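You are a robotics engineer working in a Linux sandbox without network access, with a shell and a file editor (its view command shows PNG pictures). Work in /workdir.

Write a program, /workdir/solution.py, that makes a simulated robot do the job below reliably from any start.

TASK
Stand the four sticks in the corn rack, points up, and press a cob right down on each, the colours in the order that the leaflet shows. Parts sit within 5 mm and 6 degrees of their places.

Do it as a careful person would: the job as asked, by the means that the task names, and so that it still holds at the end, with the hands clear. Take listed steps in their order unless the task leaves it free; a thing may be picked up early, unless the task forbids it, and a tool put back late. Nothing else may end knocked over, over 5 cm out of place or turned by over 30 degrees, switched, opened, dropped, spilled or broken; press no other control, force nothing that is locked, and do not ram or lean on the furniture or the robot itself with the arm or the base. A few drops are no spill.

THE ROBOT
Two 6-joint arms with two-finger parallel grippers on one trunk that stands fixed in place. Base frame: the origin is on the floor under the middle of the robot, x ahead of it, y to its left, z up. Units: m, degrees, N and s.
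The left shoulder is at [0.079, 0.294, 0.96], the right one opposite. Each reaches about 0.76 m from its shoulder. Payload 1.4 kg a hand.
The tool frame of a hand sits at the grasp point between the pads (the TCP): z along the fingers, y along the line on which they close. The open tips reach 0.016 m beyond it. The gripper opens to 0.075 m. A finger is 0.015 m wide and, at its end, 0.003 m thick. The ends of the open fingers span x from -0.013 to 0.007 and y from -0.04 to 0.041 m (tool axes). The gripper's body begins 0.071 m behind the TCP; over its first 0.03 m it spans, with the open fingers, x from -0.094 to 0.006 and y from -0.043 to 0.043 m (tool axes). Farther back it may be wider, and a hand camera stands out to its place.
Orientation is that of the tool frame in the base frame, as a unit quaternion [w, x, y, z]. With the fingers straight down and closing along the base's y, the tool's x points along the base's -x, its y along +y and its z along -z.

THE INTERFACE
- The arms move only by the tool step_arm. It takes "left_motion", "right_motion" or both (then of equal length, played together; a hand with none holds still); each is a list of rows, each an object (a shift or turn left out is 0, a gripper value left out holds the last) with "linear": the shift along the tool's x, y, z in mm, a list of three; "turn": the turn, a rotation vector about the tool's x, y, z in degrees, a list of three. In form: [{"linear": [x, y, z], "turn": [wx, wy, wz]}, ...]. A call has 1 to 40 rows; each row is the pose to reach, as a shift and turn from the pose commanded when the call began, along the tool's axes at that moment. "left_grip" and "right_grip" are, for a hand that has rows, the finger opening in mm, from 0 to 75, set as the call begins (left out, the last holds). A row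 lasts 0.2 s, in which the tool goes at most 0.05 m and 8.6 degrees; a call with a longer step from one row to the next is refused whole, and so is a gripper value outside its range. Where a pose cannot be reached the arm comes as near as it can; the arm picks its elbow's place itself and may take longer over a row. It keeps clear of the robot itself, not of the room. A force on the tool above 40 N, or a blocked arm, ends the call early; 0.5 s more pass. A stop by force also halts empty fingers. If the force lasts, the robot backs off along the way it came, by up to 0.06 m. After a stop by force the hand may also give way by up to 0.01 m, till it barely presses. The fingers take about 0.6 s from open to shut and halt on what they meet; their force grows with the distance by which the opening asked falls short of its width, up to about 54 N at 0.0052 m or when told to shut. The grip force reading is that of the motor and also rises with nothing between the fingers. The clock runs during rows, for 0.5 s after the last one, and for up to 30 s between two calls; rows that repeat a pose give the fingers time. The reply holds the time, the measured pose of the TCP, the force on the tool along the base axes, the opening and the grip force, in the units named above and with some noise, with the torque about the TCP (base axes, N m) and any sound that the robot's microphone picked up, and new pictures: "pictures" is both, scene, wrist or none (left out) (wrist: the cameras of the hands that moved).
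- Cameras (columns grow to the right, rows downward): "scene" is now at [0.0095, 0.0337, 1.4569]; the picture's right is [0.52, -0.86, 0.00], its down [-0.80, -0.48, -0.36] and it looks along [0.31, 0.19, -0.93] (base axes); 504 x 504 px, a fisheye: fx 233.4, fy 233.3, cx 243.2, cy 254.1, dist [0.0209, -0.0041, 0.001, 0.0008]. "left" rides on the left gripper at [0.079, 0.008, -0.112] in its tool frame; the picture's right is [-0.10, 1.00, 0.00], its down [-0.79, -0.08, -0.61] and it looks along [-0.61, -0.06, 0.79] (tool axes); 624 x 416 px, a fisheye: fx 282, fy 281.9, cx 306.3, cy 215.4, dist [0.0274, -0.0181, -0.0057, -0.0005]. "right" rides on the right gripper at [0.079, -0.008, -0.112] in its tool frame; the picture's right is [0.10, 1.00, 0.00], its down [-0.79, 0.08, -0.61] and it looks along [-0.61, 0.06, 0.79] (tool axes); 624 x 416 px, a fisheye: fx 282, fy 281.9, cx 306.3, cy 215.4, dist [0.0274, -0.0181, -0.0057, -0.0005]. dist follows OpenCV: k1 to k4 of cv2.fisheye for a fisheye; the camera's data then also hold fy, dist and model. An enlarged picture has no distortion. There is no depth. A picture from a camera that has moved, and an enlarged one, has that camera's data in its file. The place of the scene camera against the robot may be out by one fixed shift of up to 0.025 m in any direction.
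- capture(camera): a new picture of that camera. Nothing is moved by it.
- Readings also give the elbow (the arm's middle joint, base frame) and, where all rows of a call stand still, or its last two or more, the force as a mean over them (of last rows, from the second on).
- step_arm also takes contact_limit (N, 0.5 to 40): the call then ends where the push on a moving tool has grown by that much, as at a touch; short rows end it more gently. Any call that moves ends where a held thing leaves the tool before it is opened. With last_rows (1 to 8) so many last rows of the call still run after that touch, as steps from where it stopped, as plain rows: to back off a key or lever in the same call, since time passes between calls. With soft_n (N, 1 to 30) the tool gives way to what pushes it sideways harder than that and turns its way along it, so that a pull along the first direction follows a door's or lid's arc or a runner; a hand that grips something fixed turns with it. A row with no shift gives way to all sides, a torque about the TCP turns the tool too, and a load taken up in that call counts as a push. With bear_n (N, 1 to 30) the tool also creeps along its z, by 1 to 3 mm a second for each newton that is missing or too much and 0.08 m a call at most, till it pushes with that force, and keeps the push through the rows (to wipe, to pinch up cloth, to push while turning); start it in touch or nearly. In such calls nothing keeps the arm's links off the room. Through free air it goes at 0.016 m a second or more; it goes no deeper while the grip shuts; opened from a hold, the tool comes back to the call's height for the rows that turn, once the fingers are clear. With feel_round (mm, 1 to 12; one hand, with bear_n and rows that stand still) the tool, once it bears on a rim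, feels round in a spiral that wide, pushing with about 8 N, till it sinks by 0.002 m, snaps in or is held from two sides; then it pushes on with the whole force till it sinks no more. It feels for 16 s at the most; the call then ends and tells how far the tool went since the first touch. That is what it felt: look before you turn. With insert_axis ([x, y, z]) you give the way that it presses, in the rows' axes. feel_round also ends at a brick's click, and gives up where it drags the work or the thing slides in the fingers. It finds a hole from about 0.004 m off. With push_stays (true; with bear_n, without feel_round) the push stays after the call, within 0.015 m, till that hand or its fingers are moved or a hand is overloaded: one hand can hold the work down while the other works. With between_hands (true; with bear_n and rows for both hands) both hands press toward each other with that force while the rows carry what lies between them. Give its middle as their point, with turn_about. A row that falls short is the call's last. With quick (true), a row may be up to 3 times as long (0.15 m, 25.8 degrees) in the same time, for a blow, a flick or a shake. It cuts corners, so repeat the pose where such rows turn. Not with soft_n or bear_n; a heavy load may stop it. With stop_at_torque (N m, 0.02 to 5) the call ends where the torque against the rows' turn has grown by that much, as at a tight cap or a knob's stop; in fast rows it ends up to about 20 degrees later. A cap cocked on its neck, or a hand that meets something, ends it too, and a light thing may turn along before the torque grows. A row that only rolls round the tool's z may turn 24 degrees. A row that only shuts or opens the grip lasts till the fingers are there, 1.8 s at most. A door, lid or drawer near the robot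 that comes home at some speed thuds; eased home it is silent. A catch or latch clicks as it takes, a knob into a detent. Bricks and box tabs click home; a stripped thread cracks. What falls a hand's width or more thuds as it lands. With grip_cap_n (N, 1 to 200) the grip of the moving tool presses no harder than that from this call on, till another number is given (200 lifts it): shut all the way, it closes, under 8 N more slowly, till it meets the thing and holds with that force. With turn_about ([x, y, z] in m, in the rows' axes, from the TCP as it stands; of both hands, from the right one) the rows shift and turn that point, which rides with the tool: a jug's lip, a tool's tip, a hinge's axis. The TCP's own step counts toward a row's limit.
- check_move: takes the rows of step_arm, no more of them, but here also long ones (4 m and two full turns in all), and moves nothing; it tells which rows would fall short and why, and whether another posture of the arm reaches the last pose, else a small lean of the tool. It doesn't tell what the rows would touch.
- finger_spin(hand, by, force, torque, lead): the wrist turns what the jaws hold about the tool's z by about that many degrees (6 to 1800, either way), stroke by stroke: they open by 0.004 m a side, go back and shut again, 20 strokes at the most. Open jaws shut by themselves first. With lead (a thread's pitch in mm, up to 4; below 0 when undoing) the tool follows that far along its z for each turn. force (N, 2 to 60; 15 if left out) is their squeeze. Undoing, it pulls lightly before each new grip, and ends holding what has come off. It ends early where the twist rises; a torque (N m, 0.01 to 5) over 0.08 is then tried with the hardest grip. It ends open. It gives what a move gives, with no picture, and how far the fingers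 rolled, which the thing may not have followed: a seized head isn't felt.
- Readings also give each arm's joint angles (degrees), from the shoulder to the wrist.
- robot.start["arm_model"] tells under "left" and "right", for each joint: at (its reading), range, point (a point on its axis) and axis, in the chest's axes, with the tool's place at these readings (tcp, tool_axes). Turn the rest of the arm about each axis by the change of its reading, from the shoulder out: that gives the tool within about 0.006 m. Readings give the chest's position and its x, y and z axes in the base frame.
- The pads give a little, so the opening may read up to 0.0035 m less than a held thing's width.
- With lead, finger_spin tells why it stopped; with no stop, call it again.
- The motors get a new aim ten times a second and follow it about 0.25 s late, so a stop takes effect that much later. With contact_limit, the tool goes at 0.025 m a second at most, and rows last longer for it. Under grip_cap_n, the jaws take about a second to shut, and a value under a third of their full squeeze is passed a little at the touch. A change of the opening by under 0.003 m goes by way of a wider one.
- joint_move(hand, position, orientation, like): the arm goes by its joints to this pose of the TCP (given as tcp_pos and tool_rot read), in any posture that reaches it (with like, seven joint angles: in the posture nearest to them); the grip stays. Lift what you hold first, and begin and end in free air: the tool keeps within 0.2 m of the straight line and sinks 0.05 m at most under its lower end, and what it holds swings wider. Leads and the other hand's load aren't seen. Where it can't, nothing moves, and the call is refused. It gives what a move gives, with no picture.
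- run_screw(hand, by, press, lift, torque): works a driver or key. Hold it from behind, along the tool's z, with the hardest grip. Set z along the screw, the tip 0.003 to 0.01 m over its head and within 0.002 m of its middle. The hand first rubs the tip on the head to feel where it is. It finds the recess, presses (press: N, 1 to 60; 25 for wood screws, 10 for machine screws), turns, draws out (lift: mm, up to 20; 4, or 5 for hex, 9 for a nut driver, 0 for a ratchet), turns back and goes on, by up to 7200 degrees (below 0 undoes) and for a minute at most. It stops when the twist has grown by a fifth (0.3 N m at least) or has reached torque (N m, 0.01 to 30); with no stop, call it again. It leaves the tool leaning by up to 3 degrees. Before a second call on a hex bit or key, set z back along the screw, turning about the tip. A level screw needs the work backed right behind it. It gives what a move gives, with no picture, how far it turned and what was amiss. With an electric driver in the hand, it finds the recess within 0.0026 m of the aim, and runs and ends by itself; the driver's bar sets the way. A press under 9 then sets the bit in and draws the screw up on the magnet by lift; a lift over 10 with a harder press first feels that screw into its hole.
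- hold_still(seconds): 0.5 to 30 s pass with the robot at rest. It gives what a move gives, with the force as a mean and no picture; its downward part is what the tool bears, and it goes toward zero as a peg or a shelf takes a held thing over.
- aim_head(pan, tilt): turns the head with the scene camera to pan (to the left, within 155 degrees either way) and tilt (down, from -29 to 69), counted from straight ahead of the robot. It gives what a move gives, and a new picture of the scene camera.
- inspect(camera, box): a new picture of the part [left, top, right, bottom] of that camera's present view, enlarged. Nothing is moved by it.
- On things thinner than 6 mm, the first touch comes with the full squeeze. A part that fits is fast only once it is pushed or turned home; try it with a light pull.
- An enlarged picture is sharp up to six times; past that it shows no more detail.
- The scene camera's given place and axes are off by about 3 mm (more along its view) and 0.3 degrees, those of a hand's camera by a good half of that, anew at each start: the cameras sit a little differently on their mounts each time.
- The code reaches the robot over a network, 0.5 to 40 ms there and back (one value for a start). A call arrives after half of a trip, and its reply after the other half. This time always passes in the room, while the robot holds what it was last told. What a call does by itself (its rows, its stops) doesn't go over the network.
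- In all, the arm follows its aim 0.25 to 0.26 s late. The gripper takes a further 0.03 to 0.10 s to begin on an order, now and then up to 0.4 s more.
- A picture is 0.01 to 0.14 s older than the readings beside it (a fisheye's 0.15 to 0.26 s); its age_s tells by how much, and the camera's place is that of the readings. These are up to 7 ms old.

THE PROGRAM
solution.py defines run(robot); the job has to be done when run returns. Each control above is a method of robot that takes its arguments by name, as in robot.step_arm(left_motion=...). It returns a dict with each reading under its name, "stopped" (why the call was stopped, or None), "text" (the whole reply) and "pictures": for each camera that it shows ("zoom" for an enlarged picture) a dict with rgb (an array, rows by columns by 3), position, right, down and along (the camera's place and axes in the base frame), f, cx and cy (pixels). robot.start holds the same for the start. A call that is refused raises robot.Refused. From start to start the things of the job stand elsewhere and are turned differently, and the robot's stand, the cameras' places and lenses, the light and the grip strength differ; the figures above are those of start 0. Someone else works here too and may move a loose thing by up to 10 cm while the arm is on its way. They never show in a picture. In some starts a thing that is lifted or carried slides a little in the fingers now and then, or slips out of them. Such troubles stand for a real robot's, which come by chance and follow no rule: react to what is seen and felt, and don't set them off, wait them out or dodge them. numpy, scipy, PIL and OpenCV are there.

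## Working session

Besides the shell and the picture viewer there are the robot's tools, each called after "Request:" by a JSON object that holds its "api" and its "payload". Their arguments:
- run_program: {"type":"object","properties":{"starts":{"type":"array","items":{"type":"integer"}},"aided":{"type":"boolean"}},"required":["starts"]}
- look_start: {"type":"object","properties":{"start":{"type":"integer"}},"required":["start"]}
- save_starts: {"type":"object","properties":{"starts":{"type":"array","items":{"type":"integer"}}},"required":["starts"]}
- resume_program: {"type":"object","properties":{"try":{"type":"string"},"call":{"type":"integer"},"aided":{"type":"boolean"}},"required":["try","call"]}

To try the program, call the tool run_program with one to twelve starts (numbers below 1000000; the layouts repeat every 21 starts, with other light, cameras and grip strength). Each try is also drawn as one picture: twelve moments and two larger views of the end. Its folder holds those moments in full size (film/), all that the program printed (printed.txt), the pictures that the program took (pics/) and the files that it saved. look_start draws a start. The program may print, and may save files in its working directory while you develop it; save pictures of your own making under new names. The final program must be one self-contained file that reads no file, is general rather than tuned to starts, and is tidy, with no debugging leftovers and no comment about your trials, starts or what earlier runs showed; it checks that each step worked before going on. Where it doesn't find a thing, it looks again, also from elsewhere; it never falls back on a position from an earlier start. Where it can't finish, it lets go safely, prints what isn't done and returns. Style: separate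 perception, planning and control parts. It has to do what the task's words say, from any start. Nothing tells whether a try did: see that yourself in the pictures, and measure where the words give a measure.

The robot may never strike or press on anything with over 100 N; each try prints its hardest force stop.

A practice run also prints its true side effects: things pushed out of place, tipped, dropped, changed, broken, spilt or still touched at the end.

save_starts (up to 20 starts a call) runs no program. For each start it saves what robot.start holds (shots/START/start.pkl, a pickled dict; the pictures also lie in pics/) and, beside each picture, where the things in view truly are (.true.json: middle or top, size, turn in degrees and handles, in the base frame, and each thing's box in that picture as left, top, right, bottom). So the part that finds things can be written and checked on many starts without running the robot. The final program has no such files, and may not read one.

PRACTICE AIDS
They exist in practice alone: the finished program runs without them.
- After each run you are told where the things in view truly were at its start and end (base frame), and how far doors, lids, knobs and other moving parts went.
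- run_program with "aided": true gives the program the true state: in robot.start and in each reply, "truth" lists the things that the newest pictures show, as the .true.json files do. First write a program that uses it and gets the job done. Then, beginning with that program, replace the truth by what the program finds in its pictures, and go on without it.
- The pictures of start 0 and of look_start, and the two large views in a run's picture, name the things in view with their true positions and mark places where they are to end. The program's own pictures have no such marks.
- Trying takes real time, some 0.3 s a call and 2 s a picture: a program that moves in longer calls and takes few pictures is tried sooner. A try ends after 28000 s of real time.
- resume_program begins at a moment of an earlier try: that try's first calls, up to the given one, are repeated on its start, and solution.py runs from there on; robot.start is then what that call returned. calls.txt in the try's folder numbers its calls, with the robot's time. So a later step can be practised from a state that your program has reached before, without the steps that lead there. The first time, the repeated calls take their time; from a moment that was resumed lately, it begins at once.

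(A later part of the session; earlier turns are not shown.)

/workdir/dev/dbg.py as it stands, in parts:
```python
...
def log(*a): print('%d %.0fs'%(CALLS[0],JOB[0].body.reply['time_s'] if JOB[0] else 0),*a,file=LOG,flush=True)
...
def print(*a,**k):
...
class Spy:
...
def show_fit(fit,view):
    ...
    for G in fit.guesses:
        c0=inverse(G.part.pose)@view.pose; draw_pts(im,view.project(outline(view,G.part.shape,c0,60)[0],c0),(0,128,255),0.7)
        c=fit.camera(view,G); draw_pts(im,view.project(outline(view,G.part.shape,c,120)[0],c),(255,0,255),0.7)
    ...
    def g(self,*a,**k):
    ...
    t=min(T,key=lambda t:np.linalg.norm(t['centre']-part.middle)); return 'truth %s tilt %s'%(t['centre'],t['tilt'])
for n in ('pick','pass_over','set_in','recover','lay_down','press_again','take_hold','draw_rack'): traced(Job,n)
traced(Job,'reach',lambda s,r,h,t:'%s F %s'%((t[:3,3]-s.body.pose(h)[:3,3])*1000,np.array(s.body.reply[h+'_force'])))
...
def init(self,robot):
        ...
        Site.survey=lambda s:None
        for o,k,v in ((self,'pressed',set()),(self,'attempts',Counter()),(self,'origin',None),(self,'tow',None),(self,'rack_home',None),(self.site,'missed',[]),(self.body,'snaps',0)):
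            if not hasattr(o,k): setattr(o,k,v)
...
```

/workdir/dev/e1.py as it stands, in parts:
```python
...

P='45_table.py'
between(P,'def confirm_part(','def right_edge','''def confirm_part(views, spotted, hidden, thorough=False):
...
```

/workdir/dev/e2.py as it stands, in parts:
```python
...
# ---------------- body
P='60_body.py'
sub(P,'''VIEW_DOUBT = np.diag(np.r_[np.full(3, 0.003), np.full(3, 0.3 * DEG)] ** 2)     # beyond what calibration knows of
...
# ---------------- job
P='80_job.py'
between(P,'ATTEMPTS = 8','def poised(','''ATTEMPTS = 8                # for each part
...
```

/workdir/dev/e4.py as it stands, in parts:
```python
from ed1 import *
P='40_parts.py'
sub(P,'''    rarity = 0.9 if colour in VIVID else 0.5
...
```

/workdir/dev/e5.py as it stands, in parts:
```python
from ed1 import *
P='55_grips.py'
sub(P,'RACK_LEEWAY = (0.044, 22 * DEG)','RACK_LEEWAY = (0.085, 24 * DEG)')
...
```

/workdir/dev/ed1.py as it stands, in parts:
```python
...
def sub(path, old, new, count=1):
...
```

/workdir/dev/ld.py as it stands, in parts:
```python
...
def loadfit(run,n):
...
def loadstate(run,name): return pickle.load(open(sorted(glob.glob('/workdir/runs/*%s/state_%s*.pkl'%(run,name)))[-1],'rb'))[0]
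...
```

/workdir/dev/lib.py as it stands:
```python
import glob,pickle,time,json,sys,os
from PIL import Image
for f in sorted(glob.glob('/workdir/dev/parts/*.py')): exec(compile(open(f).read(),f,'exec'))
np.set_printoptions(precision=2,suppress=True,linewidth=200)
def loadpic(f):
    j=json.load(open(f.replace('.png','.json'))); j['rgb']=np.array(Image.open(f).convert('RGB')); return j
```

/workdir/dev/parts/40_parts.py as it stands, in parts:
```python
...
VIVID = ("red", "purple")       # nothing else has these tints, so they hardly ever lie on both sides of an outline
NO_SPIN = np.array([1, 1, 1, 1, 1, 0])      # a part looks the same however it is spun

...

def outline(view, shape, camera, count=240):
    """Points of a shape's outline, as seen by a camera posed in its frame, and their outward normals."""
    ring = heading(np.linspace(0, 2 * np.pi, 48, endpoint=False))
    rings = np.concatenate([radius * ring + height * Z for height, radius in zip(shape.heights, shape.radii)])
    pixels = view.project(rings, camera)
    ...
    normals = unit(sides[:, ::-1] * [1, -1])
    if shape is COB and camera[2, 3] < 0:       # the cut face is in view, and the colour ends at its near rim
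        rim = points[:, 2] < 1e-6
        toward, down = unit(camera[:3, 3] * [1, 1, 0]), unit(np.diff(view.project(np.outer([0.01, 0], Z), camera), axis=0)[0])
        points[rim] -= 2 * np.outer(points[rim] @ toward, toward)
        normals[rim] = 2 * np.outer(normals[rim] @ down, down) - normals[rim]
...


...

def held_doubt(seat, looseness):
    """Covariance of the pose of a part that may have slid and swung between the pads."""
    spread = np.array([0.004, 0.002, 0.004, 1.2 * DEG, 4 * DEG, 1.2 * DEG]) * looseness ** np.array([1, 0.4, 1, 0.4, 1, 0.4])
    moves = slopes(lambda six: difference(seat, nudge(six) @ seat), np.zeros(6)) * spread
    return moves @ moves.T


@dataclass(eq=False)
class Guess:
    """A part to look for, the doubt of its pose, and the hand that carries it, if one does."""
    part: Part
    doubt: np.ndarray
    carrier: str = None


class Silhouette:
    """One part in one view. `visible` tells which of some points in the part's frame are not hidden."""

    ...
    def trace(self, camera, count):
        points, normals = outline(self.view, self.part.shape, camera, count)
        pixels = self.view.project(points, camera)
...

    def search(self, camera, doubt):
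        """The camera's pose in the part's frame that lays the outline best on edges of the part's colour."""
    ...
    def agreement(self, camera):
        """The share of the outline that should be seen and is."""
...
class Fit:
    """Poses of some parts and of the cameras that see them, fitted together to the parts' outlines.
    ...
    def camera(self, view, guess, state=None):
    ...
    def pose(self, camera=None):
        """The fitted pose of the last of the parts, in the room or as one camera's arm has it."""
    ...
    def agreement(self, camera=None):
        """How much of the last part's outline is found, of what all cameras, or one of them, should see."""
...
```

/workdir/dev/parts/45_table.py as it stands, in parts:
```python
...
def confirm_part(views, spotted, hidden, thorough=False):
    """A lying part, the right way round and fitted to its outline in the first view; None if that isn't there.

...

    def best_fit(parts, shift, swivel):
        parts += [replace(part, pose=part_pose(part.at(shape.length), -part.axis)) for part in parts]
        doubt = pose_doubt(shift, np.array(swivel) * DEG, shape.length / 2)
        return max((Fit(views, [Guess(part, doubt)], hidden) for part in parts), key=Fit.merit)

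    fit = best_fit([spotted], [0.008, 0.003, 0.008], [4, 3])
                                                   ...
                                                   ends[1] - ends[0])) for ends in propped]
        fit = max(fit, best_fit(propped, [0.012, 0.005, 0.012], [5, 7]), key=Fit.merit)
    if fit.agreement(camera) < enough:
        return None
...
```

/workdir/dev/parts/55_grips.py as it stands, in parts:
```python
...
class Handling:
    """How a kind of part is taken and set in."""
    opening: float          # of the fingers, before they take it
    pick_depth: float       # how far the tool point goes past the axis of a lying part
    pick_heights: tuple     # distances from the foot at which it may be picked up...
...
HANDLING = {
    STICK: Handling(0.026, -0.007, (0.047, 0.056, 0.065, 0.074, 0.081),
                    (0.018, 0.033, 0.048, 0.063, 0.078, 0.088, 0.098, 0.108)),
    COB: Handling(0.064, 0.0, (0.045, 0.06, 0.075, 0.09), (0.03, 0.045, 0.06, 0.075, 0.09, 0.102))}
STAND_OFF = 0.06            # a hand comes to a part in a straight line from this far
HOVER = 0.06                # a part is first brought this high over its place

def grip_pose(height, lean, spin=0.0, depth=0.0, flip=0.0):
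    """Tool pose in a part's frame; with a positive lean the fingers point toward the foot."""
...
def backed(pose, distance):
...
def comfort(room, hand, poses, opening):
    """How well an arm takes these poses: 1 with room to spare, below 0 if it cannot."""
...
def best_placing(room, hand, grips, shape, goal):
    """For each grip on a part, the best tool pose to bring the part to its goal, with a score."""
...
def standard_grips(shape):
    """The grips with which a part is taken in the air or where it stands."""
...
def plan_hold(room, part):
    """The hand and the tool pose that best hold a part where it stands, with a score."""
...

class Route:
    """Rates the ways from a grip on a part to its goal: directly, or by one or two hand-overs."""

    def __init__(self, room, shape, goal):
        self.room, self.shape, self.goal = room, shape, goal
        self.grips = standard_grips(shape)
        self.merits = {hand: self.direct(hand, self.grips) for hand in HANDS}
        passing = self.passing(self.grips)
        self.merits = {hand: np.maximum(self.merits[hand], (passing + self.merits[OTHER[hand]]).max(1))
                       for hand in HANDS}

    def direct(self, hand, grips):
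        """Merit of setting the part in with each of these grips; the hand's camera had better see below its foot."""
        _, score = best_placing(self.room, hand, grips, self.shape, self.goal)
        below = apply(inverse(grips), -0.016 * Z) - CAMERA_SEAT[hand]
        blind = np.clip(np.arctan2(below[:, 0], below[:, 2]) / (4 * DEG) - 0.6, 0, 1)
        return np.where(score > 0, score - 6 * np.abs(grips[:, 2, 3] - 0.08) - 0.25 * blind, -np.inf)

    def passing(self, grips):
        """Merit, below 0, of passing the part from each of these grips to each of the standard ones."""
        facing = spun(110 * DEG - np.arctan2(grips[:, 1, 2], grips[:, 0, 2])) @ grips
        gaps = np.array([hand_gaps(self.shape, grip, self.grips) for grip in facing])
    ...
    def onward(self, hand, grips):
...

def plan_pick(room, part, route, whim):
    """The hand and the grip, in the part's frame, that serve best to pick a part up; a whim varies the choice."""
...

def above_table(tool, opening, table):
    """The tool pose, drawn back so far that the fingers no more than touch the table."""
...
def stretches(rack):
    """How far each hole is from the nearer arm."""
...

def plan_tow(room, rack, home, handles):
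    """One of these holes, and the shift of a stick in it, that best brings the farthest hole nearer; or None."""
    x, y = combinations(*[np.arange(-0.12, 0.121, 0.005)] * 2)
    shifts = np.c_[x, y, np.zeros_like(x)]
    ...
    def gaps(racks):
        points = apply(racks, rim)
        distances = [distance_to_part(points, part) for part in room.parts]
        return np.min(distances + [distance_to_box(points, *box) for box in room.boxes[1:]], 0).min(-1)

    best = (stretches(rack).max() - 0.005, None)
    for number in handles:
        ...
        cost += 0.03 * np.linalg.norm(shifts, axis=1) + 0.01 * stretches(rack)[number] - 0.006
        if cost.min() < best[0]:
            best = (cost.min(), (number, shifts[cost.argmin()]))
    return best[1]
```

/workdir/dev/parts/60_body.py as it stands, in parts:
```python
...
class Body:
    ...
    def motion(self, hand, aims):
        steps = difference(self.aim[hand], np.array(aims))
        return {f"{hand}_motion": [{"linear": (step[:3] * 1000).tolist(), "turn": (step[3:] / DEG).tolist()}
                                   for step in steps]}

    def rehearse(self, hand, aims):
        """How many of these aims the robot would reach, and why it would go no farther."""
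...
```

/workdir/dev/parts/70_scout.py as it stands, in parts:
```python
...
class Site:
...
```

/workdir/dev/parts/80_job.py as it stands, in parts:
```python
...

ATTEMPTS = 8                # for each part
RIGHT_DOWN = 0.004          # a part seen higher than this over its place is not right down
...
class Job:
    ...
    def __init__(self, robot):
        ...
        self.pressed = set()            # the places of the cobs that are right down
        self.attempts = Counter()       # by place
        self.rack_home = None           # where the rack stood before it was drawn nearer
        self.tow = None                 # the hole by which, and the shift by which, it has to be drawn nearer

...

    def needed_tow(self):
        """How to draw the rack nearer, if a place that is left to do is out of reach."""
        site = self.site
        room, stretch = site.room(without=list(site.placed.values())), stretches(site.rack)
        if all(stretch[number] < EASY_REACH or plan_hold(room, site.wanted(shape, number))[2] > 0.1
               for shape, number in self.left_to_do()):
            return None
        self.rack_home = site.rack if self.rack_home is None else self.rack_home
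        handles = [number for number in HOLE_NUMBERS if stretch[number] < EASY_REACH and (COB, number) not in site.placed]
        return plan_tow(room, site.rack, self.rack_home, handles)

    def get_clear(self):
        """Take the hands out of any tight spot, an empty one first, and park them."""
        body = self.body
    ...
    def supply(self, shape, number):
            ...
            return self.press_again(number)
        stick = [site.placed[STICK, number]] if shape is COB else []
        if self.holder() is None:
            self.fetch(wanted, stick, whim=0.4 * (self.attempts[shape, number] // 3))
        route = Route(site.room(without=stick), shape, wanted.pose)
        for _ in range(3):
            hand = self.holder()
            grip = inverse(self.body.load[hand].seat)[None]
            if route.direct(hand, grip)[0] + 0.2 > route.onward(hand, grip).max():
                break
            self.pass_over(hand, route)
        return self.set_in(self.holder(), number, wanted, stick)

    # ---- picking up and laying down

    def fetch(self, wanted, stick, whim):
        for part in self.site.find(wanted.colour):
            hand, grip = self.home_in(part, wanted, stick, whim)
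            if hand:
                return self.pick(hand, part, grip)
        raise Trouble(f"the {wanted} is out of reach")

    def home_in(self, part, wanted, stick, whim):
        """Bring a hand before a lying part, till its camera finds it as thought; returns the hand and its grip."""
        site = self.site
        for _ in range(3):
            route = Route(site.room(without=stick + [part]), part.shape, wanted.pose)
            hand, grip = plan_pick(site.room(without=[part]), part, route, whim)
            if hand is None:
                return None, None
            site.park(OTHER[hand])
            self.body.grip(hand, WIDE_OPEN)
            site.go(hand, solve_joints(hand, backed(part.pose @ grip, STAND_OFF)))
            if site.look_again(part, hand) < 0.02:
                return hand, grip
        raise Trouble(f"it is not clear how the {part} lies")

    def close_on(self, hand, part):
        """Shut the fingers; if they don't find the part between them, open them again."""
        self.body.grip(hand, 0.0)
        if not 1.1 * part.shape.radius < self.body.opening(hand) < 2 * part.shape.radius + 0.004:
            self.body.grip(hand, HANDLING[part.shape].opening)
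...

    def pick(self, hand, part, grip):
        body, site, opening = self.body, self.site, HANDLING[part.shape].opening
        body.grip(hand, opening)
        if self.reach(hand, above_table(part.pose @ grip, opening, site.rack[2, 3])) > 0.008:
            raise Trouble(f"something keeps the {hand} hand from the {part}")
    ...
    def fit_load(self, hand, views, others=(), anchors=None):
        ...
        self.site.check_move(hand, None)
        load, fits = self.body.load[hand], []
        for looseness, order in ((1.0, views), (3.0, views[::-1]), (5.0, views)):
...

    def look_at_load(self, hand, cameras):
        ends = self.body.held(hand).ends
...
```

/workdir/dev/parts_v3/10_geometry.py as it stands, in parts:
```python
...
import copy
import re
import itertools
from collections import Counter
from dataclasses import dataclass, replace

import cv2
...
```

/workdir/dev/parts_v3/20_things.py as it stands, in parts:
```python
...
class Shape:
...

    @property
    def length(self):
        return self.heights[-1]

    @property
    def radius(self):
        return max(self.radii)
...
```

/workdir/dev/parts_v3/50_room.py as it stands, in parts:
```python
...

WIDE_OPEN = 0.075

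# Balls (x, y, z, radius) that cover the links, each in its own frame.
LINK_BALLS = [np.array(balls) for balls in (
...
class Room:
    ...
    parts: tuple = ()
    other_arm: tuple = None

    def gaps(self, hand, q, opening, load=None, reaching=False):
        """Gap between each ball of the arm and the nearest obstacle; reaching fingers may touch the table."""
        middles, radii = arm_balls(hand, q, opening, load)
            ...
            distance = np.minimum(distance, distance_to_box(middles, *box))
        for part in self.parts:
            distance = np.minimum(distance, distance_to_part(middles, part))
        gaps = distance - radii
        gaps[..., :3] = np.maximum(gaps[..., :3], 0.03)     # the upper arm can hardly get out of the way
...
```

```bash
cd /workdir/dev; ls /workdir/runs/033_start123/state_stick3*; cat > t_a.py <<'EOF'
exec(open('/workdir/dev/ld.py').read())
np.set_printoptions(precision=2,suppress=True,linewidth=200)
for run in ('123','129','122','118'):
  job=loadstate('033_start'+run,'stick3'); site=job.site
  for n in (2,3):
    w=site.wanted(STICK,n); t=time.time(); route=Route(site.room(without=[site.placed.get((STICK,n))]),STICK,w.pose); t=time.time()-t
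    for h in HANDS:
        d=route.direct(h,route.grips); k=d.argmax(); g=route.grips[k]
        tool,sc=best_placing(route.room,h,g[None],STICK,w.pose); q=solve_joints(h,tool[0])
        print(run,n,h,'stretch %.0f'%(1000*np.linalg.norm((site.hole(n)-ARM_ROOT[h])[:2])),'direct %.2f score %.2f'%(d[k],sc[0]),'h %.0f lean %.0f'%(g[2,3]*1000,np.arcsin(-g[2,2])/DEG),'bend %.0f'%((q[2]-ELBOW_STRAIGHT)/DEG),'onward %.2f'%route.onward(h,g[None]).max(),'%.1fs'%t)
EOF
python3 t_a.py; cd /workdir/runs;  sed -n '/supply stick 3/,$p' 033_start123/log.txt | grep "supply\|pass_over\|set_in\|PRINT\|lay_down" | head -14; grep -B14 -A12 "slipped" 033_start113/log.txt | cut -c1-200;  grep -B8 -A12 "not where" 033_start125/log.txt | cut -c1-200
```

```text
/workdir/runs/033_start123/state_stick3_489.pkl
/workdir/runs/033_start123/state_stick3_660.pkl
/workdir/runs/033_start123/state_stick3_849.pkl
123 2 left stretch 728 direct 0.16 score 0.52 h 98 lean 22 bend 27 onward -0.94 1.0s
123 2 right stretch 765 direct -0.30 score 0.11 h 108 lean 8 bend 11 onward -1.39 1.0s
123 3 left stretch 759 direct -0.30 score 0.11 h 108 lean 8 bend 19 onward -1.39 0.9s
123 3 right stretch 739 direct 0.29 score 0.65 h 98 lean 16 bend 29 onward -0.81 0.9s
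129 2 left stretch 733 direct 0.01 score 0.43 h 108 lean 16 bend 33 onward -1.11 0.9s
129 2 right stretch 766 direct -inf score -0.90 h 18 lean -32 bend 0 onward -0.57 0.9s
129 3 left stretch 760 direct -inf score -0.90 h 18 lean -32 bend 0 onward -0.23 1.0s
129 3 right stretch 737 direct 0.33 score 0.69 h 98 lean 16 bend 30 onward -0.77 1.0s
122 2 left stretch 703 direct 0.58 score 1.00 h 108 lean 22 bend 45 onward -0.54 0.8s
122 2 right stretch 705 direct 0.74 score 0.75 h 78 lean 28 bend 34 onward -0.38 0.8s
122 3 left stretch 736 direct 0.12 score 0.48 h 98 lean 16 bend 22 onward -0.98 0.8s
122 3 right stretch 678 direct 0.99 score 1.00 h 78 lean 28 bend 51 onward -0.13 0.8s
118 2 left stretch 668 direct 0.92 score 0.93 h 78 lean 36 bend 43 onward -0.20 0.8s
118 2 right stretch 749 direct -0.03 score 0.33 h 98 lean 16 bend 17 onward -1.13 0.8s
118 3 left stretch 693 direct 0.69 score 0.98 h 88 lean 22 bend 42 onward -0.42 0.9s
118 3 right stretch 715 direct 0.58 score 1.00 h 108 lean 16 bend 45 onward -0.54 0.9s
489 570s supply stick 3 real 1245s
512 596s pass_over right .
538 624s set_in left 3 stick .
643 731s PRINT stick 4: the stick cannot be lined up
660 746s supply stick 3 real 1777s
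660 746s pass_over left .
687 794s pass_over right .
718 825s set_in left 3 stick .
821 930s PRINT stick 4: the stick cannot be lined up
838 942s lay_down left
849 976s supply stick 3 real 2326s
871 1002s pass_over left .
898 1036s set_in right 3 stick .
941 1090s supply cob 0 real 2556s
509 584s   press left -> False
519 594s   take_stock . -> rack [649.2 157.2] -86.9 stick0 [-0.2  0.7  0.1] stick1 [-0.2  0.5 -0. ] stick2 [-0.1  0.3  0. ] stick3 [ 0.  -0.3 -0. ]
519 594s supply cob 0 real 1310s
520 594s   find yellow -> [[460, 189, 760]]
527 607s     fit037 ls m1.73 yellow cob 1.00/240 0.94/185 [-1.5 -0.6 -1.1 -0.2 -0.4] views [-0.1  0.   0.4] [-0.5 -0.1 -0.1]
527 607s     fit038 ls m1.41 yellow cob 0.91/240 0.89/159 [ 15.9   0.8  -0.6   0.6 -11.1] views [ 0.6  2.  -0. ] [-0.   0.5 -0.1]
527 607s   look_again yellow cob left -> 3.3 at [458.5 189.5 762.6] rise 1
527 607s pick left yellow cob .
534 617s   approach left [-1.3  1.6 -0.3] [ 1.2 -0.1  2.2]
538 619s   reach left . -> [-0.3  1.  -0.2] F [0.  0.4 0.7]
539 621s   close_on left yellow cob -> 0.0431
545 624s     fit039 l m0.84 yellow cob 0.99/196 [-0.4 -0.4  0.1  0.3  1.7] views
545 624s set_in left 0 yellow cob .
548 624s   STOPPED: stopped in row 10 (left hand): the held thing left the tool; the commanded pose is now the measured one
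550 630s PRINT cob 1: the yellow cob has slipped out of the left hand
550 630s recover .
559 637s     fit040 s* m0.00 yellow cob 0.00/240 [0. 0. 0. 0. 0.] views
559 637s   take_stock . -> rack [649.2 157.2] -86.9 stick0 [-0.2  0.7  0.1] stick1 [-0.2  0.6 -0. ] stick2 [-0.1  0.3  0. ] stick3 [ 0.1 -0.3  0.1]
559 637s search_table
565 637s supply cob 0 real 1425s
566 637s   find yellow -> [[538, 186, 759]]
573 659s     fit041 ls m1.73 yellow cob 1.00/200 0.95/172 [ -4.2  -0.5  -0.3   2.9 -11. ] views [ 2.2 -1.3  2.9] [-1.1  0.  -0.3]
573 659s     fit042 ls m1.49 yellow cob 0.86/204 0.82/153 [-16.9   7.7  -0.4   2.9   1. ] views [2.9 1.  2.4] [-0.9  0.7 -0.3]
573 659s   look_again yellow cob left -> 38.4 at [533.1 179.9 781.1] rise 17
579 667s     fit043 ls m1.83 yellow cob 1.00/240 0.99/143 [ 0.5  0.6 -0.2  0.1 -0.6] views [ 0.1  0.1 -0.1] [0.1 0.  0. ]
579 667s     fit044 ls m1.44 yellow cob 0.92/240 0.84/129 [ 18.4   0.4   1.1   0.6 -12.1] views [ 0.1 -0.  -0.3] [ 0.1 -0.  -0. ]
579 667s   look_again yellow cob left -> 1.0 at [532.8 180.2 781.2] rise 17
271 316s supply stick 1 real 723s
272 316s   find wood -> [[545, -99, 754], [533, -131, 754], [523, -164, 751]]
278 327s     fit016 rs m0.91 stick 0.94/240 0.60/40 [-0.2 -0.6 -3.5 -0.3 -0.4] views [0.  0.3 0.7] [0.3 0.  0. ]
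278 327s     fit017 rs m0.87 stick 0.88/240 0.55/40 [ 2.1 -0.3  6.1 -0.4 -0.6] views [-0.2  0.7  0.8] [ 0.2 -0.   0. ]
278 327s     fit018 rs m0.88 stick 0.95/240 0.81/36 [-0.5 -0.7  6.  -1.7 16. ] views [-0.1  0.5 -1. ] [0.5 0.  0. ]
278 327s     fit019 rs m0.88 stick 0.93/240 0.48/46 [22.9  1.1  6.2  0.4 -9.8] views [-0.5  0.4 -0.6] [-0.1 -0.  -0. ]
278 327s     fit020 rs m0.82 stick 0.88/240 0.74/35 [ 35.7  -3.2   2.2  -1.7 -16.3] views [-0.1  0.9 -0.7] [0.4 0.  0. ]
278 327s     fit021 rs m0.96 stick 0.72/240 0.48/48 [ 14.6  -1.8 -23.6  -1.6 -14.5] views [ 0.  -1.3 -1.7] [ 0.1 -0.2  0. ]
278 327s PRINT stick 2: the stick is not where it was
278 327s recover .
287 339s     fit022 s* m0.00 stick 0.00/164 [0. 0. 0. 0. 0.] views
287 339s   take_stock . -> rack [748.4  85.7] 268.0 stick0 [-0.   0.5  0.1]
287 339s search_table
293 339s supply stick 1 real 825s
294 339s   find wood -> [[535, -132, 751], [523, -164, 751], [547, -100, 752]]
300 372s     fit023 rs m1.36 stick 1.00/240 0.98/43 [-4.8 -0.5 -3.9 -0.5  0.2] views [0.3 2.6 1.6] [-0.1  0.7 -0.2]
300 372s     fit024 rs m1.08 stick 0.95/240 0.71/38 [ 6.2 -1.1  6.7 -0.6 -1.6] views [ 0.6 -0.6 -0.3] [ 0.6 -0.5  0.1]
300 372s   look_again stick right -> 8.3 at [ 528.4 -130.4  755.4] rise 0
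300 372s pick right stick .
309 384s   approach right [ 0.3 -1.1  3. ] [1.7 0.8 2.9] [-1.1  0.3 -0.9]
311 386s   reach right . -> [-0.3 -0.8 -1.7] F [0.3 0.3 1.7]
```

```bash
cd /workdir/dev; cp -r parts parts_v4; cat ed1.py | head -20; cat > e6.py <<'EOF'
from ed1 import *
# --- white cob outline
sub('40_parts.py','''def outline(view, shape, camera, count=240):
    """Points of a shape's outline, as seen by a camera posed in its frame, and their outward normals."""
    ring = heading(np.linspace(0, 2 * np.pi, 48, endpoint=False))
''','''def outline(view, part, camera, count=240):
    """Points of a part's outline, as seen by a camera posed in its frame, and their outward normals."""
    shape, ring = part.shape, heading(np.linspace(0, 2 * np.pi, 48, endpoint=False))
''')
sub('40_parts.py','''    if shape is COB and camera[2, 3] < 0:       # the cut face is in view, and the colour ends at its near rim
        rim = points[:, 2] < 1e-6
        toward, down = unit(camera[:3, 3] * [1, 1, 0]), unit(np.diff(view.project(np.outer([0.01, 0], Z), camera), axis=0)[0])
''','''    if part.colour not in PALE and camera[2, 3] < 0:    # the cut face is in view, and the colour ends at its near rim
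        rim, toward = points[:, 2] < 1e-6, unit(camera[:3, 3] * [1, 1, 0])
        down = unit(np.diff(view.project(np.outer([0.01, 0], Z), camera), axis=0)[0])
''')
sub('40_parts.py','outline(self.view, self.part.shape, camera, count)','outline(self.view, self.part, camera, count)')
sub('40_parts.py','NO_SPIN =','PALE = ("wood", "white")        # these look much like the cut face at their foot\nNO_SPIN =')
# --- held parts
between('40_parts.py','def held_doubt','@dataclass(eq=False)\nclass Guess','''def held_doubt(seat, looseness):
    """Covariance of the pose of a part that may have slid along its axis and swung between the pads."""
    spread = np.array([0.004, 0.002, 0.004, 1.2 * DEG, 4 * DEG, 1.2 * DEG]) * looseness ** 0.4
    spread[4] *= looseness ** 0.6
    moves = slopes(lambda six: difference(seat, nudge(six) @ seat), np.zeros(6)) * spread
    return moves @ moves.T + np.diag(np.r_[Z, 0, 0, 0] * 0.004 * (looseness - 1)) ** 2


def pinched(seat):
    """A part's pose in the tool's frame, put right in the middle between the pads."""
    flat = np.array([1, 0, 1])
    return pose_of(seat[:3, 3] * flat, swing(seat[:3, 2], seat[:3, 2] * flat) @ seat[:3, :3])


''')
sub('50_room.py','''    part: Part
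    seat: np.ndarray

''','''    part: Part
    seat: np.ndarray

    def touches_pads(self):
        return distance_to_part(PAD_MIDDLE, replace(self.part, pose=self.seat)) < PAD_RADIUS

''')
sub('50_room.py','WIDE_OPEN = 0.075\n','WIDE_OPEN = 0.075\nPAD_MIDDLE, PAD_RADIUS = np.array([-0.005, 0.0, -0.003]), 0.018\n')
between('80_job.py','        load, fits = self.body.load[hand], []','    def look_at_load','''        load, tool, fits = self.body.load[hand], self.body.pose(hand), []
        seat = pinched(load.seat)
        for looseness, order in ((1.0, views), (3.0, views[::-1]), (5.0, views)):
            guess = Guess(replace(load.part, pose=tool @ seat), held_doubt(seat, looseness), hand)
            fit = Fit(order, [*others, guess], self.site.hidden, anchors)
            if not fits or Load(load.part, inverse(tool) @ fit.pose(hand)).touches_pads():
                fits.append(fit)
            if fits[-1].agreement() > 0.82:
                break
        fit = max(fits, key=lambda fit: fit.agreement() + 0.1 * (fit is fits[0]))
        if fit.agreement() > 0.6:
            load.seat = inverse(tool) @ fit.pose(hand)
        elif len(views) > 1:
            raise Trouble(f"the {load.part} in the {hand} hand cannot be made out")
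        return fit

''')
# --- turns past half a circle
sub('60_body.py','''        steps = difference(self.aim[hand], np.array(aims))
''','''        steps = difference(self.aim[hand], np.array(aims))
        for last, step in zip(steps, steps[1:]):
            if np.linalg.norm(step[3:] - last[3:]) > np.pi:     # the turn goes on past half a circle
                step[3:] -= 2 * np.pi * unit(step[3:])
''')
# --- crowded picks
sub('50_room.py','''    other_arm: tuple = None

''','''    other_arm: tuple = None
    give: float = 0.0               # the fingers may nudge lying parts aside by so much

''')
sub('50_room.py','''        for part in self.parts:
            distance = np.minimum(distance, distance_to_part(middles, part))
''','''        give = self.give * (np.arange(len(radii)) >= FINGERS_START)
        for part in self.parts:
            distance = np.minimum(distance, distance_to_part(middles, part) + give * part.lies)
''')
sub('20_things.py','''    @property
    def ends(self):''','''    @property
    def lies(self):
        return abs(self.axis[2]) < 0.9

    @property
    def ends(self):''')
sub('55_grips.py','''    opening: float          # of the fingers, before they take it
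''','''    opening: float          # of the fingers, before they take it...
    narrow_opening: float   # ... and where another part lies close by
''')
sub('55_grips.py','Handling(0.026, -0.007,','Handling(0.026, 0.017, -0.007,')
sub('55_grips.py','COB: Handling(0.064, 0.0, (0.045, 0.06, 0.075, 0.09), (0.03,','COB: Handling(0.064, 0.052, 0.0, (0.045, 0.06, 0.075, 0.09), (0.03,')
between('55_grips.py','class Route:','    def passing','''class Route:
    """Rates the ways from a grip on a part to its goal: directly, or by one or two hand-overs."""

    def __init__(self, room, shape, goal, setbacks):
        self.room, self.shape, self.goal = room, shape, goal
        self.setbacks = setbacks        # how often each hand has failed at this goal
        self.grips = standard_grips(shape)
        self.merits = {hand: self.direct(hand, self.grips) for hand in HANDS}
        passing = self.passing(self.grips)
        self.merits = {hand: np.maximum(self.merits[hand], (passing + self.merits[OTHER[hand]]).max(1))
                       for hand in HANDS}

    def direct(self, hand, grips):
        """Merit of setting the part in with each of these grips; the hand's camera had better see below its foot."""
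        _, score = best_placing(self.room, hand, grips, self.shape, self.goal)
        below = apply(inverse(grips), -0.016 * Z) - CAMERA_SEAT[hand]
        blind = np.clip(np.arctan2(below[:, 0], below[:, 2]) / (4 * DEG) - 0.6, 0, 1)
        merit = score - 0.06 / np.maximum(score, 0.05) - 6 * np.abs(grips[:, 2, 3] - 0.08) - 0.25 * blind
        return np.where(score > 0, merit - 0.4 * self.setbacks[hand], -np.inf)

''')
between('55_grips.py','def plan_pick','def above_table','''    def prospect(self, hand, grips):
        """Merit of each of these grips, allowing for its coming out a little otherwise than planned."""
        merits = []
        for error in (0, -1, 1):
            taken = shifted(grips, 0.005 * error * Z) @ pose_of(np.zeros(3), turn(1, 5 * DEG * error))
            merits.append(np.maximum(self.direct(hand, taken), self.onward(hand, taken).max(1)))
        return np.mean(np.maximum(merits, merits[0] - 3), 0)


@dataclass
class Pick:
    """How to pick a part up."""
    hand: str
    grip: np.ndarray        # the tool's pose in the part's frame
    opening: float


def plan_pick(room, part, route, whim):
    """The pick that serves best for a lying part, or None; a whim varies the choice."""
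    random = np.random.default_rng(int(100 * whim))
    handling = HANDLING[part.shape]
    heights, leans, flips = combinations(handling.pick_heights, np.arange(-48, 37, 6) * DEG, (0, np.pi))
    spins = np.array([0, -10, 10, -20, 20]) * DEG
    grips = grip_pose(heights[:, None], leans[:, None], spins, handling.pick_depth, flips[:, None])
    tools, best = part.pose @ grips, (-np.inf, None)
    for hand in HANDS:
        q = solve_joints(hand, tools)
        score = np.minimum(comfort(replace(room, give=LONGEST_NUDGE), hand, tools, handling.opening),
                           comfort(room, hand, backed(tools, STAND_OFF), handling.opening))
        gaps = np.minimum(room.gaps(hand, q, handling.opening, reaching=True)[..., FINGERS_START:].min(-1), 0.004)
        strain = 0.5 * np.abs(leans[:, None]) + 2 * np.abs(spins) + 0.2 * np.abs(q[..., 5]) - 60 * gaps
        score = np.where(score > 0, score - strain, -np.inf)
        usable = np.flatnonzero(score.max(1) > -np.inf)
        if not len(usable):
            continue
        options = usable, score[usable].argmax(1)
        merit = score[options] + route.prospect(hand, grips[options])
        merit += whim * (random.random(len(merit)) + random.random())
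        if merit.max() > best[0]:
            opening = np.clip(handling.opening + 2 * gaps[options], handling.narrow_opening, handling.opening)
            best = (merit.max(), Pick(hand, grips[options][merit.argmax()], opening[merit.argmax()]))
    return best[1]


''')
sub('55_grips.py','+ self.merits[OTHER[hand]]\n\n\n    def prospect','+ self.merits[OTHER[hand]]\n\n    def prospect')
sub('55_grips.py','HOVER = 0.06 ','LONGEST_NUDGE = 0.03        # of a loose part that lies in the fingers\' way\nHOVER = 0.06 ')
# --- tow and tow back
between('55_grips.py','def plan_tow','    x, y = combinations(*[np.arange(-0.12','''def plan_tow(room, rack, home, handles, needed):
    """One of the handle holes, and the shift of a stick in it, that puts the rack in a better place; or None.

    The best place is the one nearest to its home at which the needed holes are within easy reach.
    """
''')
between('55_grips.py','    best = (stretches(rack).max() - 0.005, None)','    return best[1]\n\n\n' if 0 else '        if cost.min() < best[0]:','''    def drawback(racks):
        astray = np.linalg.norm(difference(home, racks)[..., :3], axis=-1)
        return np.maximum(stretches(racks)[..., needed].max(-1), EASY_REACH) + 0.25 * np.maximum(astray - 0.015, 0)

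    best = (drawback(rack) - 0.005, None)
    for number in handles:
        racks = towed(rack, number, shifts)
        moved = difference(home, racks)
        allowed = ((np.linalg.norm(moved[:, :3], axis=1) < RACK_LEEWAY[0]) & (np.abs(moved[:, 5]) < RACK_LEEWAY[1])
                   & (gaps(racks) >= min(gaps(rack), 0.02)))
        cost = np.where(allowed, drawback(racks), np.inf) + 0.03 * np.linalg.norm(shifts, axis=1)
        cost += 0.02 * (stretches(rack)[number] - stretches(rack).min()) + 0.01 * np.abs(moved[:, 5])
''')
sub('55_grips.py','''        distances = [distance_to_part(points, part) for part in room.parts]''','''        distances = [distance_to_part(points, part) for part in room.parts if part.lies]''')
between('80_job.py','    def needed_tow','    def get_clear','''    def needed_tow(self):
        """How to draw the rack nearer if a place that is left to do is out of reach, or back again afterwards."""
        site, places = self.site, self.left_to_do()
        room, stretch = site.room(without=list(site.placed.values())), stretches(site.rack)
        if self.rack_home is None and any(stretch[number] > EASY_REACH and plan_hold(room, site.wanted(shape, number))[2] < 0.1
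                                          for shape, number in places):
            self.rack_home = site.rack
        if self.rack_home is None or not places:
            return None
        handles = [number for number in HOLE_NUMBERS if stretch[number] < EASY_REACH and (COB, number) not in site.placed]
        return plan_tow(room, site.rack, self.rack_home, handles, [number for _, number in places])

''')
sub('80_job.py','''        if self.rack_home is None and any(stretch[number] > EASY_REACH and plan_hold(room, site.wanted(shape, number))[2] < 0.1
                                          for shape, number in places):
''','''        far = [site.wanted(shape, number) for shape, number in places if stretch[number] > EASY_REACH]
        if self.rack_home is None and any(plan_hold(room, part)[2] < 0.1 for part in far):
''')
sub('80_job.py','''        handles = [number for number in HOLE_NUMBERS if stretch[number] < EASY_REACH and (COB, number) not in site.placed]
''','''        handles = [number for number in np.flatnonzero(stretch < EASY_REACH) if (COB, number) not in site.placed]
''')
sub('80_job.py','ATTEMPTS = 8  ','ATTEMPTS = 12 ')
sub('80_job.py','''        self.attempts = Counter()       # by place
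''','''        self.attempts = Counter()       # by place
        self.setbacks = defaultdict(Counter)        # by place, and by the hand that was to set the part in
''')
sub('10_geometry.py','import re\nimport itertools\nfrom collections import Counter\n','import itertools\nimport re\nfrom collections import Counter, defaultdict\n')
between('80_job.py','        stick = [site.placed[STICK, number]] if shape is COB else []','    def close_on','''        stick = [site.placed[STICK, number]] if shape is COB else []
        setbacks = self.setbacks[shape, number]
        if self.holder() is None:
            self.fetch(wanted, stick, setbacks, whim=0.4 * (self.attempts[shape, number] // 3))
        hand = self.hand_on(Route(site.room(without=stick), shape, wanted.pose, setbacks))
        setbacks[hand] += 1
        return self.set_in(hand, number, wanted, stick)

    def hand_on(self, route):
        """Pass the held part between the hands for as long as that gives a better hold; returns its holder."""
        for _ in range(4):
            hand = self.holder()
            load = self.body.load[hand]
            direct, onward = (rate(hand, inverse(load.seat)[None]).max() for rate in (route.direct, route.onward))
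            if direct + 0.2 > onward:
                return hand
            if onward == -np.inf:
                break
            self.pass_over(hand, route)
        self.lay_down(self.holder())
        raise Trouble(f"the {load.part} needs another grip")

    # ---- picking up and laying down

    def fetch(self, wanted, stick, setbacks, whim):
        site = self.site
        for part in site.find(wanted.colour):
            route = Route(site.room(without=stick + [part]), part.shape, wanted.pose, setbacks)
            if pick := self.home_in(part, route, whim):
                return self.pick_up(part, pick)
        raise Trouble(f"the {wanted} is out of reach")

    def home_in(self, part, route, whim):
        """Bring a hand before a lying part, till its camera finds it as thought; returns the pick, if there is one."""
        site = self.site
        for _ in range(3):
            pick = plan_pick(site.room(without=[part]), part, route, whim)
            if pick is None:
                return None
            site.park(OTHER[pick.hand])
            self.body.grip(pick.hand, WIDE_OPEN)
            site.go(pick.hand, solve_joints(pick.hand, backed(part.pose @ pick.grip, STAND_OFF)))
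            if site.look_again(part, pick.hand) < 0.02:
                return pick
        raise Trouble(f"it is not clear how the {part} lies")

''')
sub('80_job.py','''    def pick(self, hand, part, grip):
        body, site, opening = self.body, self.site, HANDLING[part.shape].opening
        body.grip(hand, opening)
        if self.reach(hand, above_table(part.pose @ grip, opening, site.rack[2, 3])) > 0.008:''','''    def pick_up(self, part, pick):
        body, site, hand = self.body, self.site, pick.hand
        body.grip(hand, pick.opening)
        if self.reach(hand, above_table(part.pose @ pick.grip, pick.opening, site.rack[2, 3])) > 0.008:''')
# --- ranking of fits for a lying part
sub('45_table.py','''        return max((Fit(views, [Guess(part, doubt)], hidden) for part in parts), key=Fit.merit)
''','''        return max((Fit(views, [Guess(part, doubt)], hidden) for part in parts), key=worth)
''')
sub('45_table.py','''    def best_fit(parts, shift, swivel):''','''    def worth(fit):
        return fit.merit() * np.sqrt(fit.agreement(camera))

    def best_fit(parts, shift, swivel):''')
sub('45_table.py','''        fit = max(fit, best_fit(propped, [0.012, 0.005, 0.012], [5, 7]), key=Fit.merit)
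''','''        other = best_fit(propped, [0.012, 0.005, 0.012], [5, 7])
        fit = other if worth(other) > 1.08 * worth(fit) else fit
''')
EOF
python3 e6.py && sed -i "s/outline(view,G.part.shape/outline(view,G.part/g; s/for n in ('pick',/for n in ('pick_up',/; s/^for n in ('pick_up'.*/&\n_pp=plan_pick\ndef plan_pick(room,part,*a):\n    r=_pp(room,part,*a); log('  plan_pick',r and (r.hand,r.grip[:3,3]*1000,'lean %.0f'%(np.arcsin(-r.grip[2,2])\/DEG),'open %.0f'%(r.opening*1000))); return r/; s/(self,'rack_home',None),/&(self,'setbacks',defaultdict(Counter)),/" dbg.py && ./build.sh dbg.py; cat lib.py | head -20; sed -n '/^def plan_tow/,$p' parts/55_grips.py
```

```text
import re
def sub(path, old, new, count=1):
    s=open('/workdir/dev/parts/'+path).read()
    assert s.count(old)>=1, (path, old[:70])
    assert count!=1 or s.count(old)==1, (path, 'many', old[:70])
    open('/workdir/dev/parts/'+path,'w').write(s.replace(old,new))
def between(path, a, b, new):
    s=open('/workdir/dev/parts/'+path).read()
    i=s.index(a); j=s.index(b,i) if b else len(s)
    open('/workdir/dev/parts/'+path,'w').write(s[:i]+new+s[j:])
2810 ../solution.py
import glob,pickle,time,json,sys,os
from PIL import Image
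for f in sorted(glob.glob('/workdir/dev/parts/*.py')): exec(compile(open(f).read(),f,'exec'))
np.set_printoptions(precision=2,suppress=True,linewidth=200)
def loadpic(f):
    j=json.load(open(f.replace('.png','.json'))); j['rgb']=np.array(Image.open(f).convert('RGB')); return j
def plan_tow(room, rack, home, handles, needed):
    """One of the handle holes, and the shift of a stick in it, that puts the rack in a better place; or None.

    The best place is the one nearest to its home at which the needed holes are within easy reach.
    """
    x, y = combinations(*[np.arange(-0.12, 0.121, 0.005)] * 2)
    shifts = np.c_[x, y, np.zeros_like(x)]
    rim = np.linspace(RACK_CORNERS[4:], np.roll(RACK_CORNERS[4:], 1, 0), 12).reshape(-1, 3) + 0.02 * Z

    def gaps(racks):
        points = apply(racks, rim)
        distances = [distance_to_part(points, part) for part in room.parts if part.lies]
        return np.min(distances + [distance_to_box(points, *box) for box in room.boxes[1:]], 0).min(-1)

    def drawback(racks):
        astray = np.linalg.norm(difference(home, racks)[..., :3], axis=-1)
        return np.maximum(stretches(racks)[..., needed].max(-1), EASY_REACH) + 0.25 * np.maximum(astray - 0.015, 0)

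    best = (drawback(rack) - 0.005, None)
    for number in handles:
        racks = towed(rack, number, shifts)
        moved = difference(home, racks)
        allowed = ((np.linalg.norm(moved[:, :3], axis=1) < RACK_LEEWAY[0]) & (np.abs(moved[:, 5]) < RACK_LEEWAY[1])
                   & (gaps(racks) >= min(gaps(rack), 0.02)))
        cost = np.where(allowed, drawback(racks), np.inf) + 0.03 * np.linalg.norm(shifts, axis=1)
        cost += 0.02 * (stretches(rack)[number] - stretches(rack).min()) + 0.01 * np.abs(moved[:, 5])
        if cost.min() < best[0]:
            best = (cost.min(), (number, shifts[cost.argmin()]))
    return best[1]
```

```bash
cd /workdir/dev; cat > t_a.py <<'EOF'
exec(open('/workdir/dev/ld.py').read())
def show(run,state,colour,n,shape):
    job=loadstate('033_start'+run,state); site=job.site
    part=site.known(colour)[0]; w=site.wanted(shape,n); stick=[site.placed[STICK,n]] if shape is COB else []
    t=time.time(); route=Route(site.room(without=stick+[part]),shape,w.pose,Counter()); p=plan_pick(site.room(without=[part]),part,route,0)
    print(run,state,colour,p and (p.hand,(p.grip[:3,3]*1000).round(),'lean %.0f'%(np.arcsin(-p.grip[2,2])/DEG),'flip',p.grip[2,0]>0,'open %.0f'%(p.opening*1000),'direct %.2f onward %.2f'%(route.direct(p.hand,p.grip[None])[0],route.onward(p.hand,p.grip[None]).max())),'%.1fs'%(time.time()-t),flush=True)
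show('123','cob1_1015','purple',1,COB)
show('109','cob2_751','white',2,COB)
for run in ('118','119','125','129'):
    for n,c in enumerate(('yellow','purple','white','red')): show(run,'cob%d'%n,c,n,COB)
    for n in (0,3): show(run,'stick%d'%n,'wood',n,STICK)
for f in sorted(glob.glob('/workdir/runs/033_start110/state*'),key=lambda f:int(f.split('_')[-1][:-4])):
    job=pickle.load(open(f,'rb'))[0]; t=job.needed_tow(); print(f.split('/')[-1],t and (t[0],t[1]*1000, difference(job.rack_home,towed(job.site.rack,t[0],t[1][None]))[0,[0,1,5]]*[1000,1000,57]),stretches(job.site.rack)*1000)
EOF
python3 t_a.py
```

```text
123 cob1_1015 purple ('left', array([ 0.,  0., 90.]), 'lean -12', 'flip', np.False_, 'open 52', 'direct 0.40 onward -0.61') 1.2s
109 cob2_751 white ('left', array([ 0.,  0., 90.]), 'lean -12', 'flip', np.False_, 'open 64', 'direct 0.60 onward -0.38') 1.6s
118 cob0 yellow ('left', array([ 0.,  0., 75.]), 'lean -6', 'flip', np.False_, 'open 64', 'direct 0.66 onward -0.31') 1.5s
118 cob1 purple ('left', array([ 0.,  0., 60.]), 'lean -0', 'flip', np.False_, 'open 64', 'direct 0.61 onward -inf') 1.5s
118 cob2 white ('left', array([ 0.,  0., 75.]), 'lean -6', 'flip', np.False_, 'open 64', 'direct 0.66 onward -0.60') 2.2s
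118 cob3 red ('left', array([ 0.,  0., 60.]), 'lean -0', 'flip', np.False_, 'open 64', 'direct 0.61 onward -inf') 1.2s
118 stick0 wood ('right', array([-6.,  0., 44.]), 'lean -24', 'flip', np.False_, 'open 26', 'direct -inf onward 0.17') 2.9s
118 stick3 wood ('right', array([-7.,  0., 46.]), 'lean -12', 'flip', np.False_, 'open 26', 'direct -inf onward -0.06') 1.8s
119 cob0 yellow ('left', array([ 0.,  0., 60.]), 'lean 6', 'flip', np.False_, 'open 64', 'direct 0.82 onward -inf') 2.1s
119 cob1 purple ('left', array([ 0.,  0., 60.]), 'lean 6', 'flip', np.False_, 'open 64', 'direct 0.82 onward -inf') 1.6s
119 cob2 white ('left', array([ 0.,  0., 60.]), 'lean 6', 'flip', np.False_, 'open 64', 'direct 0.82 onward -inf') 2.8s
119 cob3 red ('left', array([ 0.,  0., 60.]), 'lean 6', 'flip', np.False_, 'open 64', 'direct 0.82 onward -inf') 2.5s
119 stick0 wood ('right', array([-6.,  0., 44.]), 'lean -24', 'flip', np.False_, 'open 26', 'direct -inf onward 0.17') 3.1s
119 stick3 wood ('right', array([-6.,  0., 44.]), 'lean -24', 'flip', np.False_, 'open 26', 'direct -inf onward 0.17') 2.9s
125 cob0 yellow ('left', array([ 0.,  0., 75.]), 'lean -12', 'flip', np.False_, 'open 64', 'direct 0.68 onward -0.44') 1.0s
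125 cob1 purple ('left', array([ 0.,  0., 75.]), 'lean -12', 'flip', np.False_, 'open 64', 'direct 0.45 onward -0.77') 0.9s
125 cob2 white ('left', array([ 0.,  0., 75.]), 'lean -12', 'flip', np.False_, 'open 64', 'direct 0.47 onward -0.89') 1.3s
125 cob3 red ('left', array([ 0.,  0., 75.]), 'lean -12', 'flip', np.False_, 'open 64', 'direct -0.06 onward -1.40') 1.1s
125 stick0 wood ('right', array([-6.,  0., 53.]), 'lean -24', 'flip', np.False_, 'open 26', 'direct -inf onward -0.06') 2.4s
125 stick3 wood ('left', array([-6.,  0., 43.]), 'lean -36', 'flip', np.False_, 'open 26', 'direct -inf onward -0.39') 2.4s
129 cob0 yellow ('left', array([ 0.,  0., 90.]), 'lean -24', 'flip', np.False_, 'open 64', 'direct -inf onward -0.28') 1.4s
129 cob1 purple ('left', array([ 0.,  0., 90.]), 'lean -12', 'flip', np.False_, 'open 64', 'direct 0.44 onward -0.60') 1.3s
129 cob2 white ('right', array([ 0.,  0., 45.]), 'lean -36', 'flip', np.False_, 'open 64', 'direct -inf onward -0.23') 1.5s
129 cob3 red ('left', array([ 0.,  0., 45.]), 'lean -30', 'flip', np.False_, 'open 64', 'direct -inf onward 0.00') 1.3s
129 stick0 wood ('right', array([-7.,  0., 46.]), 'lean -12', 'flip', np.False_, 'open 26', 'direct -inf onward -0.06') 2.8s
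129 stick3 wood ('right', array([-7.,  0., 73.]), 'lean -12', 'flip', np.False_, 'open 26', 'direct -inf onward -0.92') 1.8s
state_stick3_94.pkl (np.int64(3), array([-35.,  50.,   0.]), array([ 47.01, -24.89,  -8.28])) [765.79 695.99 626.22 556.52]
state_stick0_229.pkl (np.int64(3), array([-35.,  50.,   0.]), array([ 47.01, -24.89,  -8.28])) [765.79 695.99 626.22 556.52]
state_stick0_267.pkl (np.int64(2), array([-15., -40.,   0.]), array([ 46.77, -17.64, -10.22])) [722.44 658.05 594.92 533.51]
state_stick0_323.pkl (np.int64(2), array([-15., -40.,   0.]), array([ 46.77, -17.64, -10.22])) [722.44 658.05 594.92 533.51]
state_stick1_453.pkl (np.int64(2), array([-15., -40.,   0.]), array([ 46.77, -17.64, -10.22])) [722.44 658.05 594.92 533.51]
state_stick2_551.pkl (np.int64(2), array([-15., -40.,   0.]), array([ 46.77, -17.64, -10.22])) [722.44 658.05 594.92 533.51]
state_cob0_665.pkl (np.int64(2), array([-15., -40.,   0.]), array([ 46.77, -17.64, -10.22])) [722.44 658.05 594.92 533.51]
state_cob1_726.pkl (np.int64(3), array([ 15., -80.,   0.]), array([  4.61, -10.75,   0.01])) [722.44 658.05 594.92 533.51]
state_cob2_787.pkl (np.int64(3), array([ 15., -80.,   0.]), array([  4.61, -10.75,   0.01])) [722.44 658.05 594.92 533.51]
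state_cob3_847.pkl (np.int64(3), array([ 15., -80.,   0.]), array([  4.61, -10.75,   0.01])) [722.44 658.05 594.92 533.51]
```

```bash
cd /workdir/dev; cat > t_b.py <<'EOF'
# redo all look_again fits (and held fits) of a batch from the pickles
exec(open('/workdir/dev/ld.py').read())
import re
FITS=[]; _F=Fit.__init__
def _f(s,*a): _F(s,*a); FITS.append(s)
Fit.__init__=_f
for f in sorted(glob.glob('/workdir/runs/%s*/log.txt'%sys.argv[1])):
    run=f.split('/')[-2]; L=open(f).read().split('\n'); first={}
    for l in L:
        m=re.match(r'(\d+) \S+\s+fit(\d+) [lr]s m',l)
        if m: first.setdefault(m[1],int(m[2]))
        m=re.match(r'(\d+) \S+\s+(?:look_again (.*?) (left|right) -> (.*)|PRINT.*not where)',l)
        if m and (not m[2] or re.search(sys.argv[2],m[2]) or 'rise 0' not in l and 'rise 1' not in l and 'rise -0' not in l and 'rise -1' not in l):
            views,guesses,hidden,_=loadfit(run,first[m[1]]); FITS.clear(); part=guesses[0].part
            seen=confirm_part(views,part,hidden,True)
            print(run[-3:],first[m[1]],part,'| was',m[4],'| now',seen and '%s rise %.0f dir %d'%((seen.middle*1000).round(1),np.arcsin(seen.axis[2])/DEG,np.sign(seen.axis@part.axis)),' '.join('%.2f/%.2f'%(x.merit(),x.agreement()) for x in FITS),flush=True)
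EOF
timeout 550 python3 t_b.py 033 white
```

```text
109 58 white cob | was 11.8 at [507.9  93.4 776.8] rise 4 | now [514.4  93.5 770.7] rise 1 dir 1 1.07/0.99 0.84/0.73
109 65 white cob | was 15.4 at [506.6  92.  776.7] rise 4 | now [512.9  91.9 769.4] rise 1 dir 1 1.14/0.98 0.87/0.72
109 72 white cob | was 13.4 at [506.8  91.9 776.7] rise 3 | now [513.   91.7 769.6] rise 1 dir 1 1.15/0.98 0.88/0.72
110 59 white cob | was 3.0 at [440.4 117.2 771.4] rise 0 | now [441.  117.2 771.3] rise -0 dir 1 0.85/0.99 0.59/0.75
113 54 white cob | was 3.3 at [449.8 112.1 766.1] rise 1 | now [452.  112.  765.2] rise 0 dir 1 0.99/0.98 0.68/0.69
118 53 white cob | was 2.0 at [505.9  89.4 767.7] rise 0 | now [506.   89.4 767.5] rise 0 dir 1 0.96/0.98 0.67/0.73
119 46 white cob | was 1.7 at [413.   84.  771.4] rise -0 | now [413.3  84.  771.4] rise -0 dir 1 0.77/0.97 0.59/0.71
120 45 white cob | was 5.5 at [395.7 115.9 770.5] rise 1 | now [398.3 115.6 769.1] rise 0 dir 1 0.97/0.99 0.69/0.70
121 1 stick | was 11.8 at [495.8 -23.4 758.5] rise -4 | now [495.8 -23.4 758.5] rise -4 dir 1 0.52/0.73 0.75/0.80 0.50/0.69 0.92/0.85 0.72/0.79 0.74/0.78
121 52 white cob | was 2.5 at [458.2 110.  771.6] rise 1 | now [458.5 110.  771.7] rise 1 dir 1 0.86/0.96 0.74/0.69
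122 62 white cob | was 2.0 at [517.6  10.5 766.5] rise 0 | now [517.4  10.6 766.9] rise 0 dir 1 0.99/0.99 0.68/0.71
124 59 white cob | was 2.3 at [520.8  21.8 769.2] rise 1 | now [520.6  21.8 769.5] rise 1 dir 1 0.94/0.99 0.72/0.80
125 16 stick | was None | now [541.7 -98.4 754.9] rise 1 dir 1 0.91/0.89 0.87/0.83 0.88/0.93 0.88/0.86 0.82/0.86 0.96/0.68
125 64 white cob | was 7.2 at [545.1  56.3 768.1] rise -0 | now [545.   56.3 768.4] rise -0 dir 1 0.75/0.98 0.62/0.81
129 49 white cob | was 4.4 at [570.5  34.1 766.6] rise 0 | now [570.3  34.1 766.5] rise 0 dir 1 0.53/0.93 0.42/0.80
```

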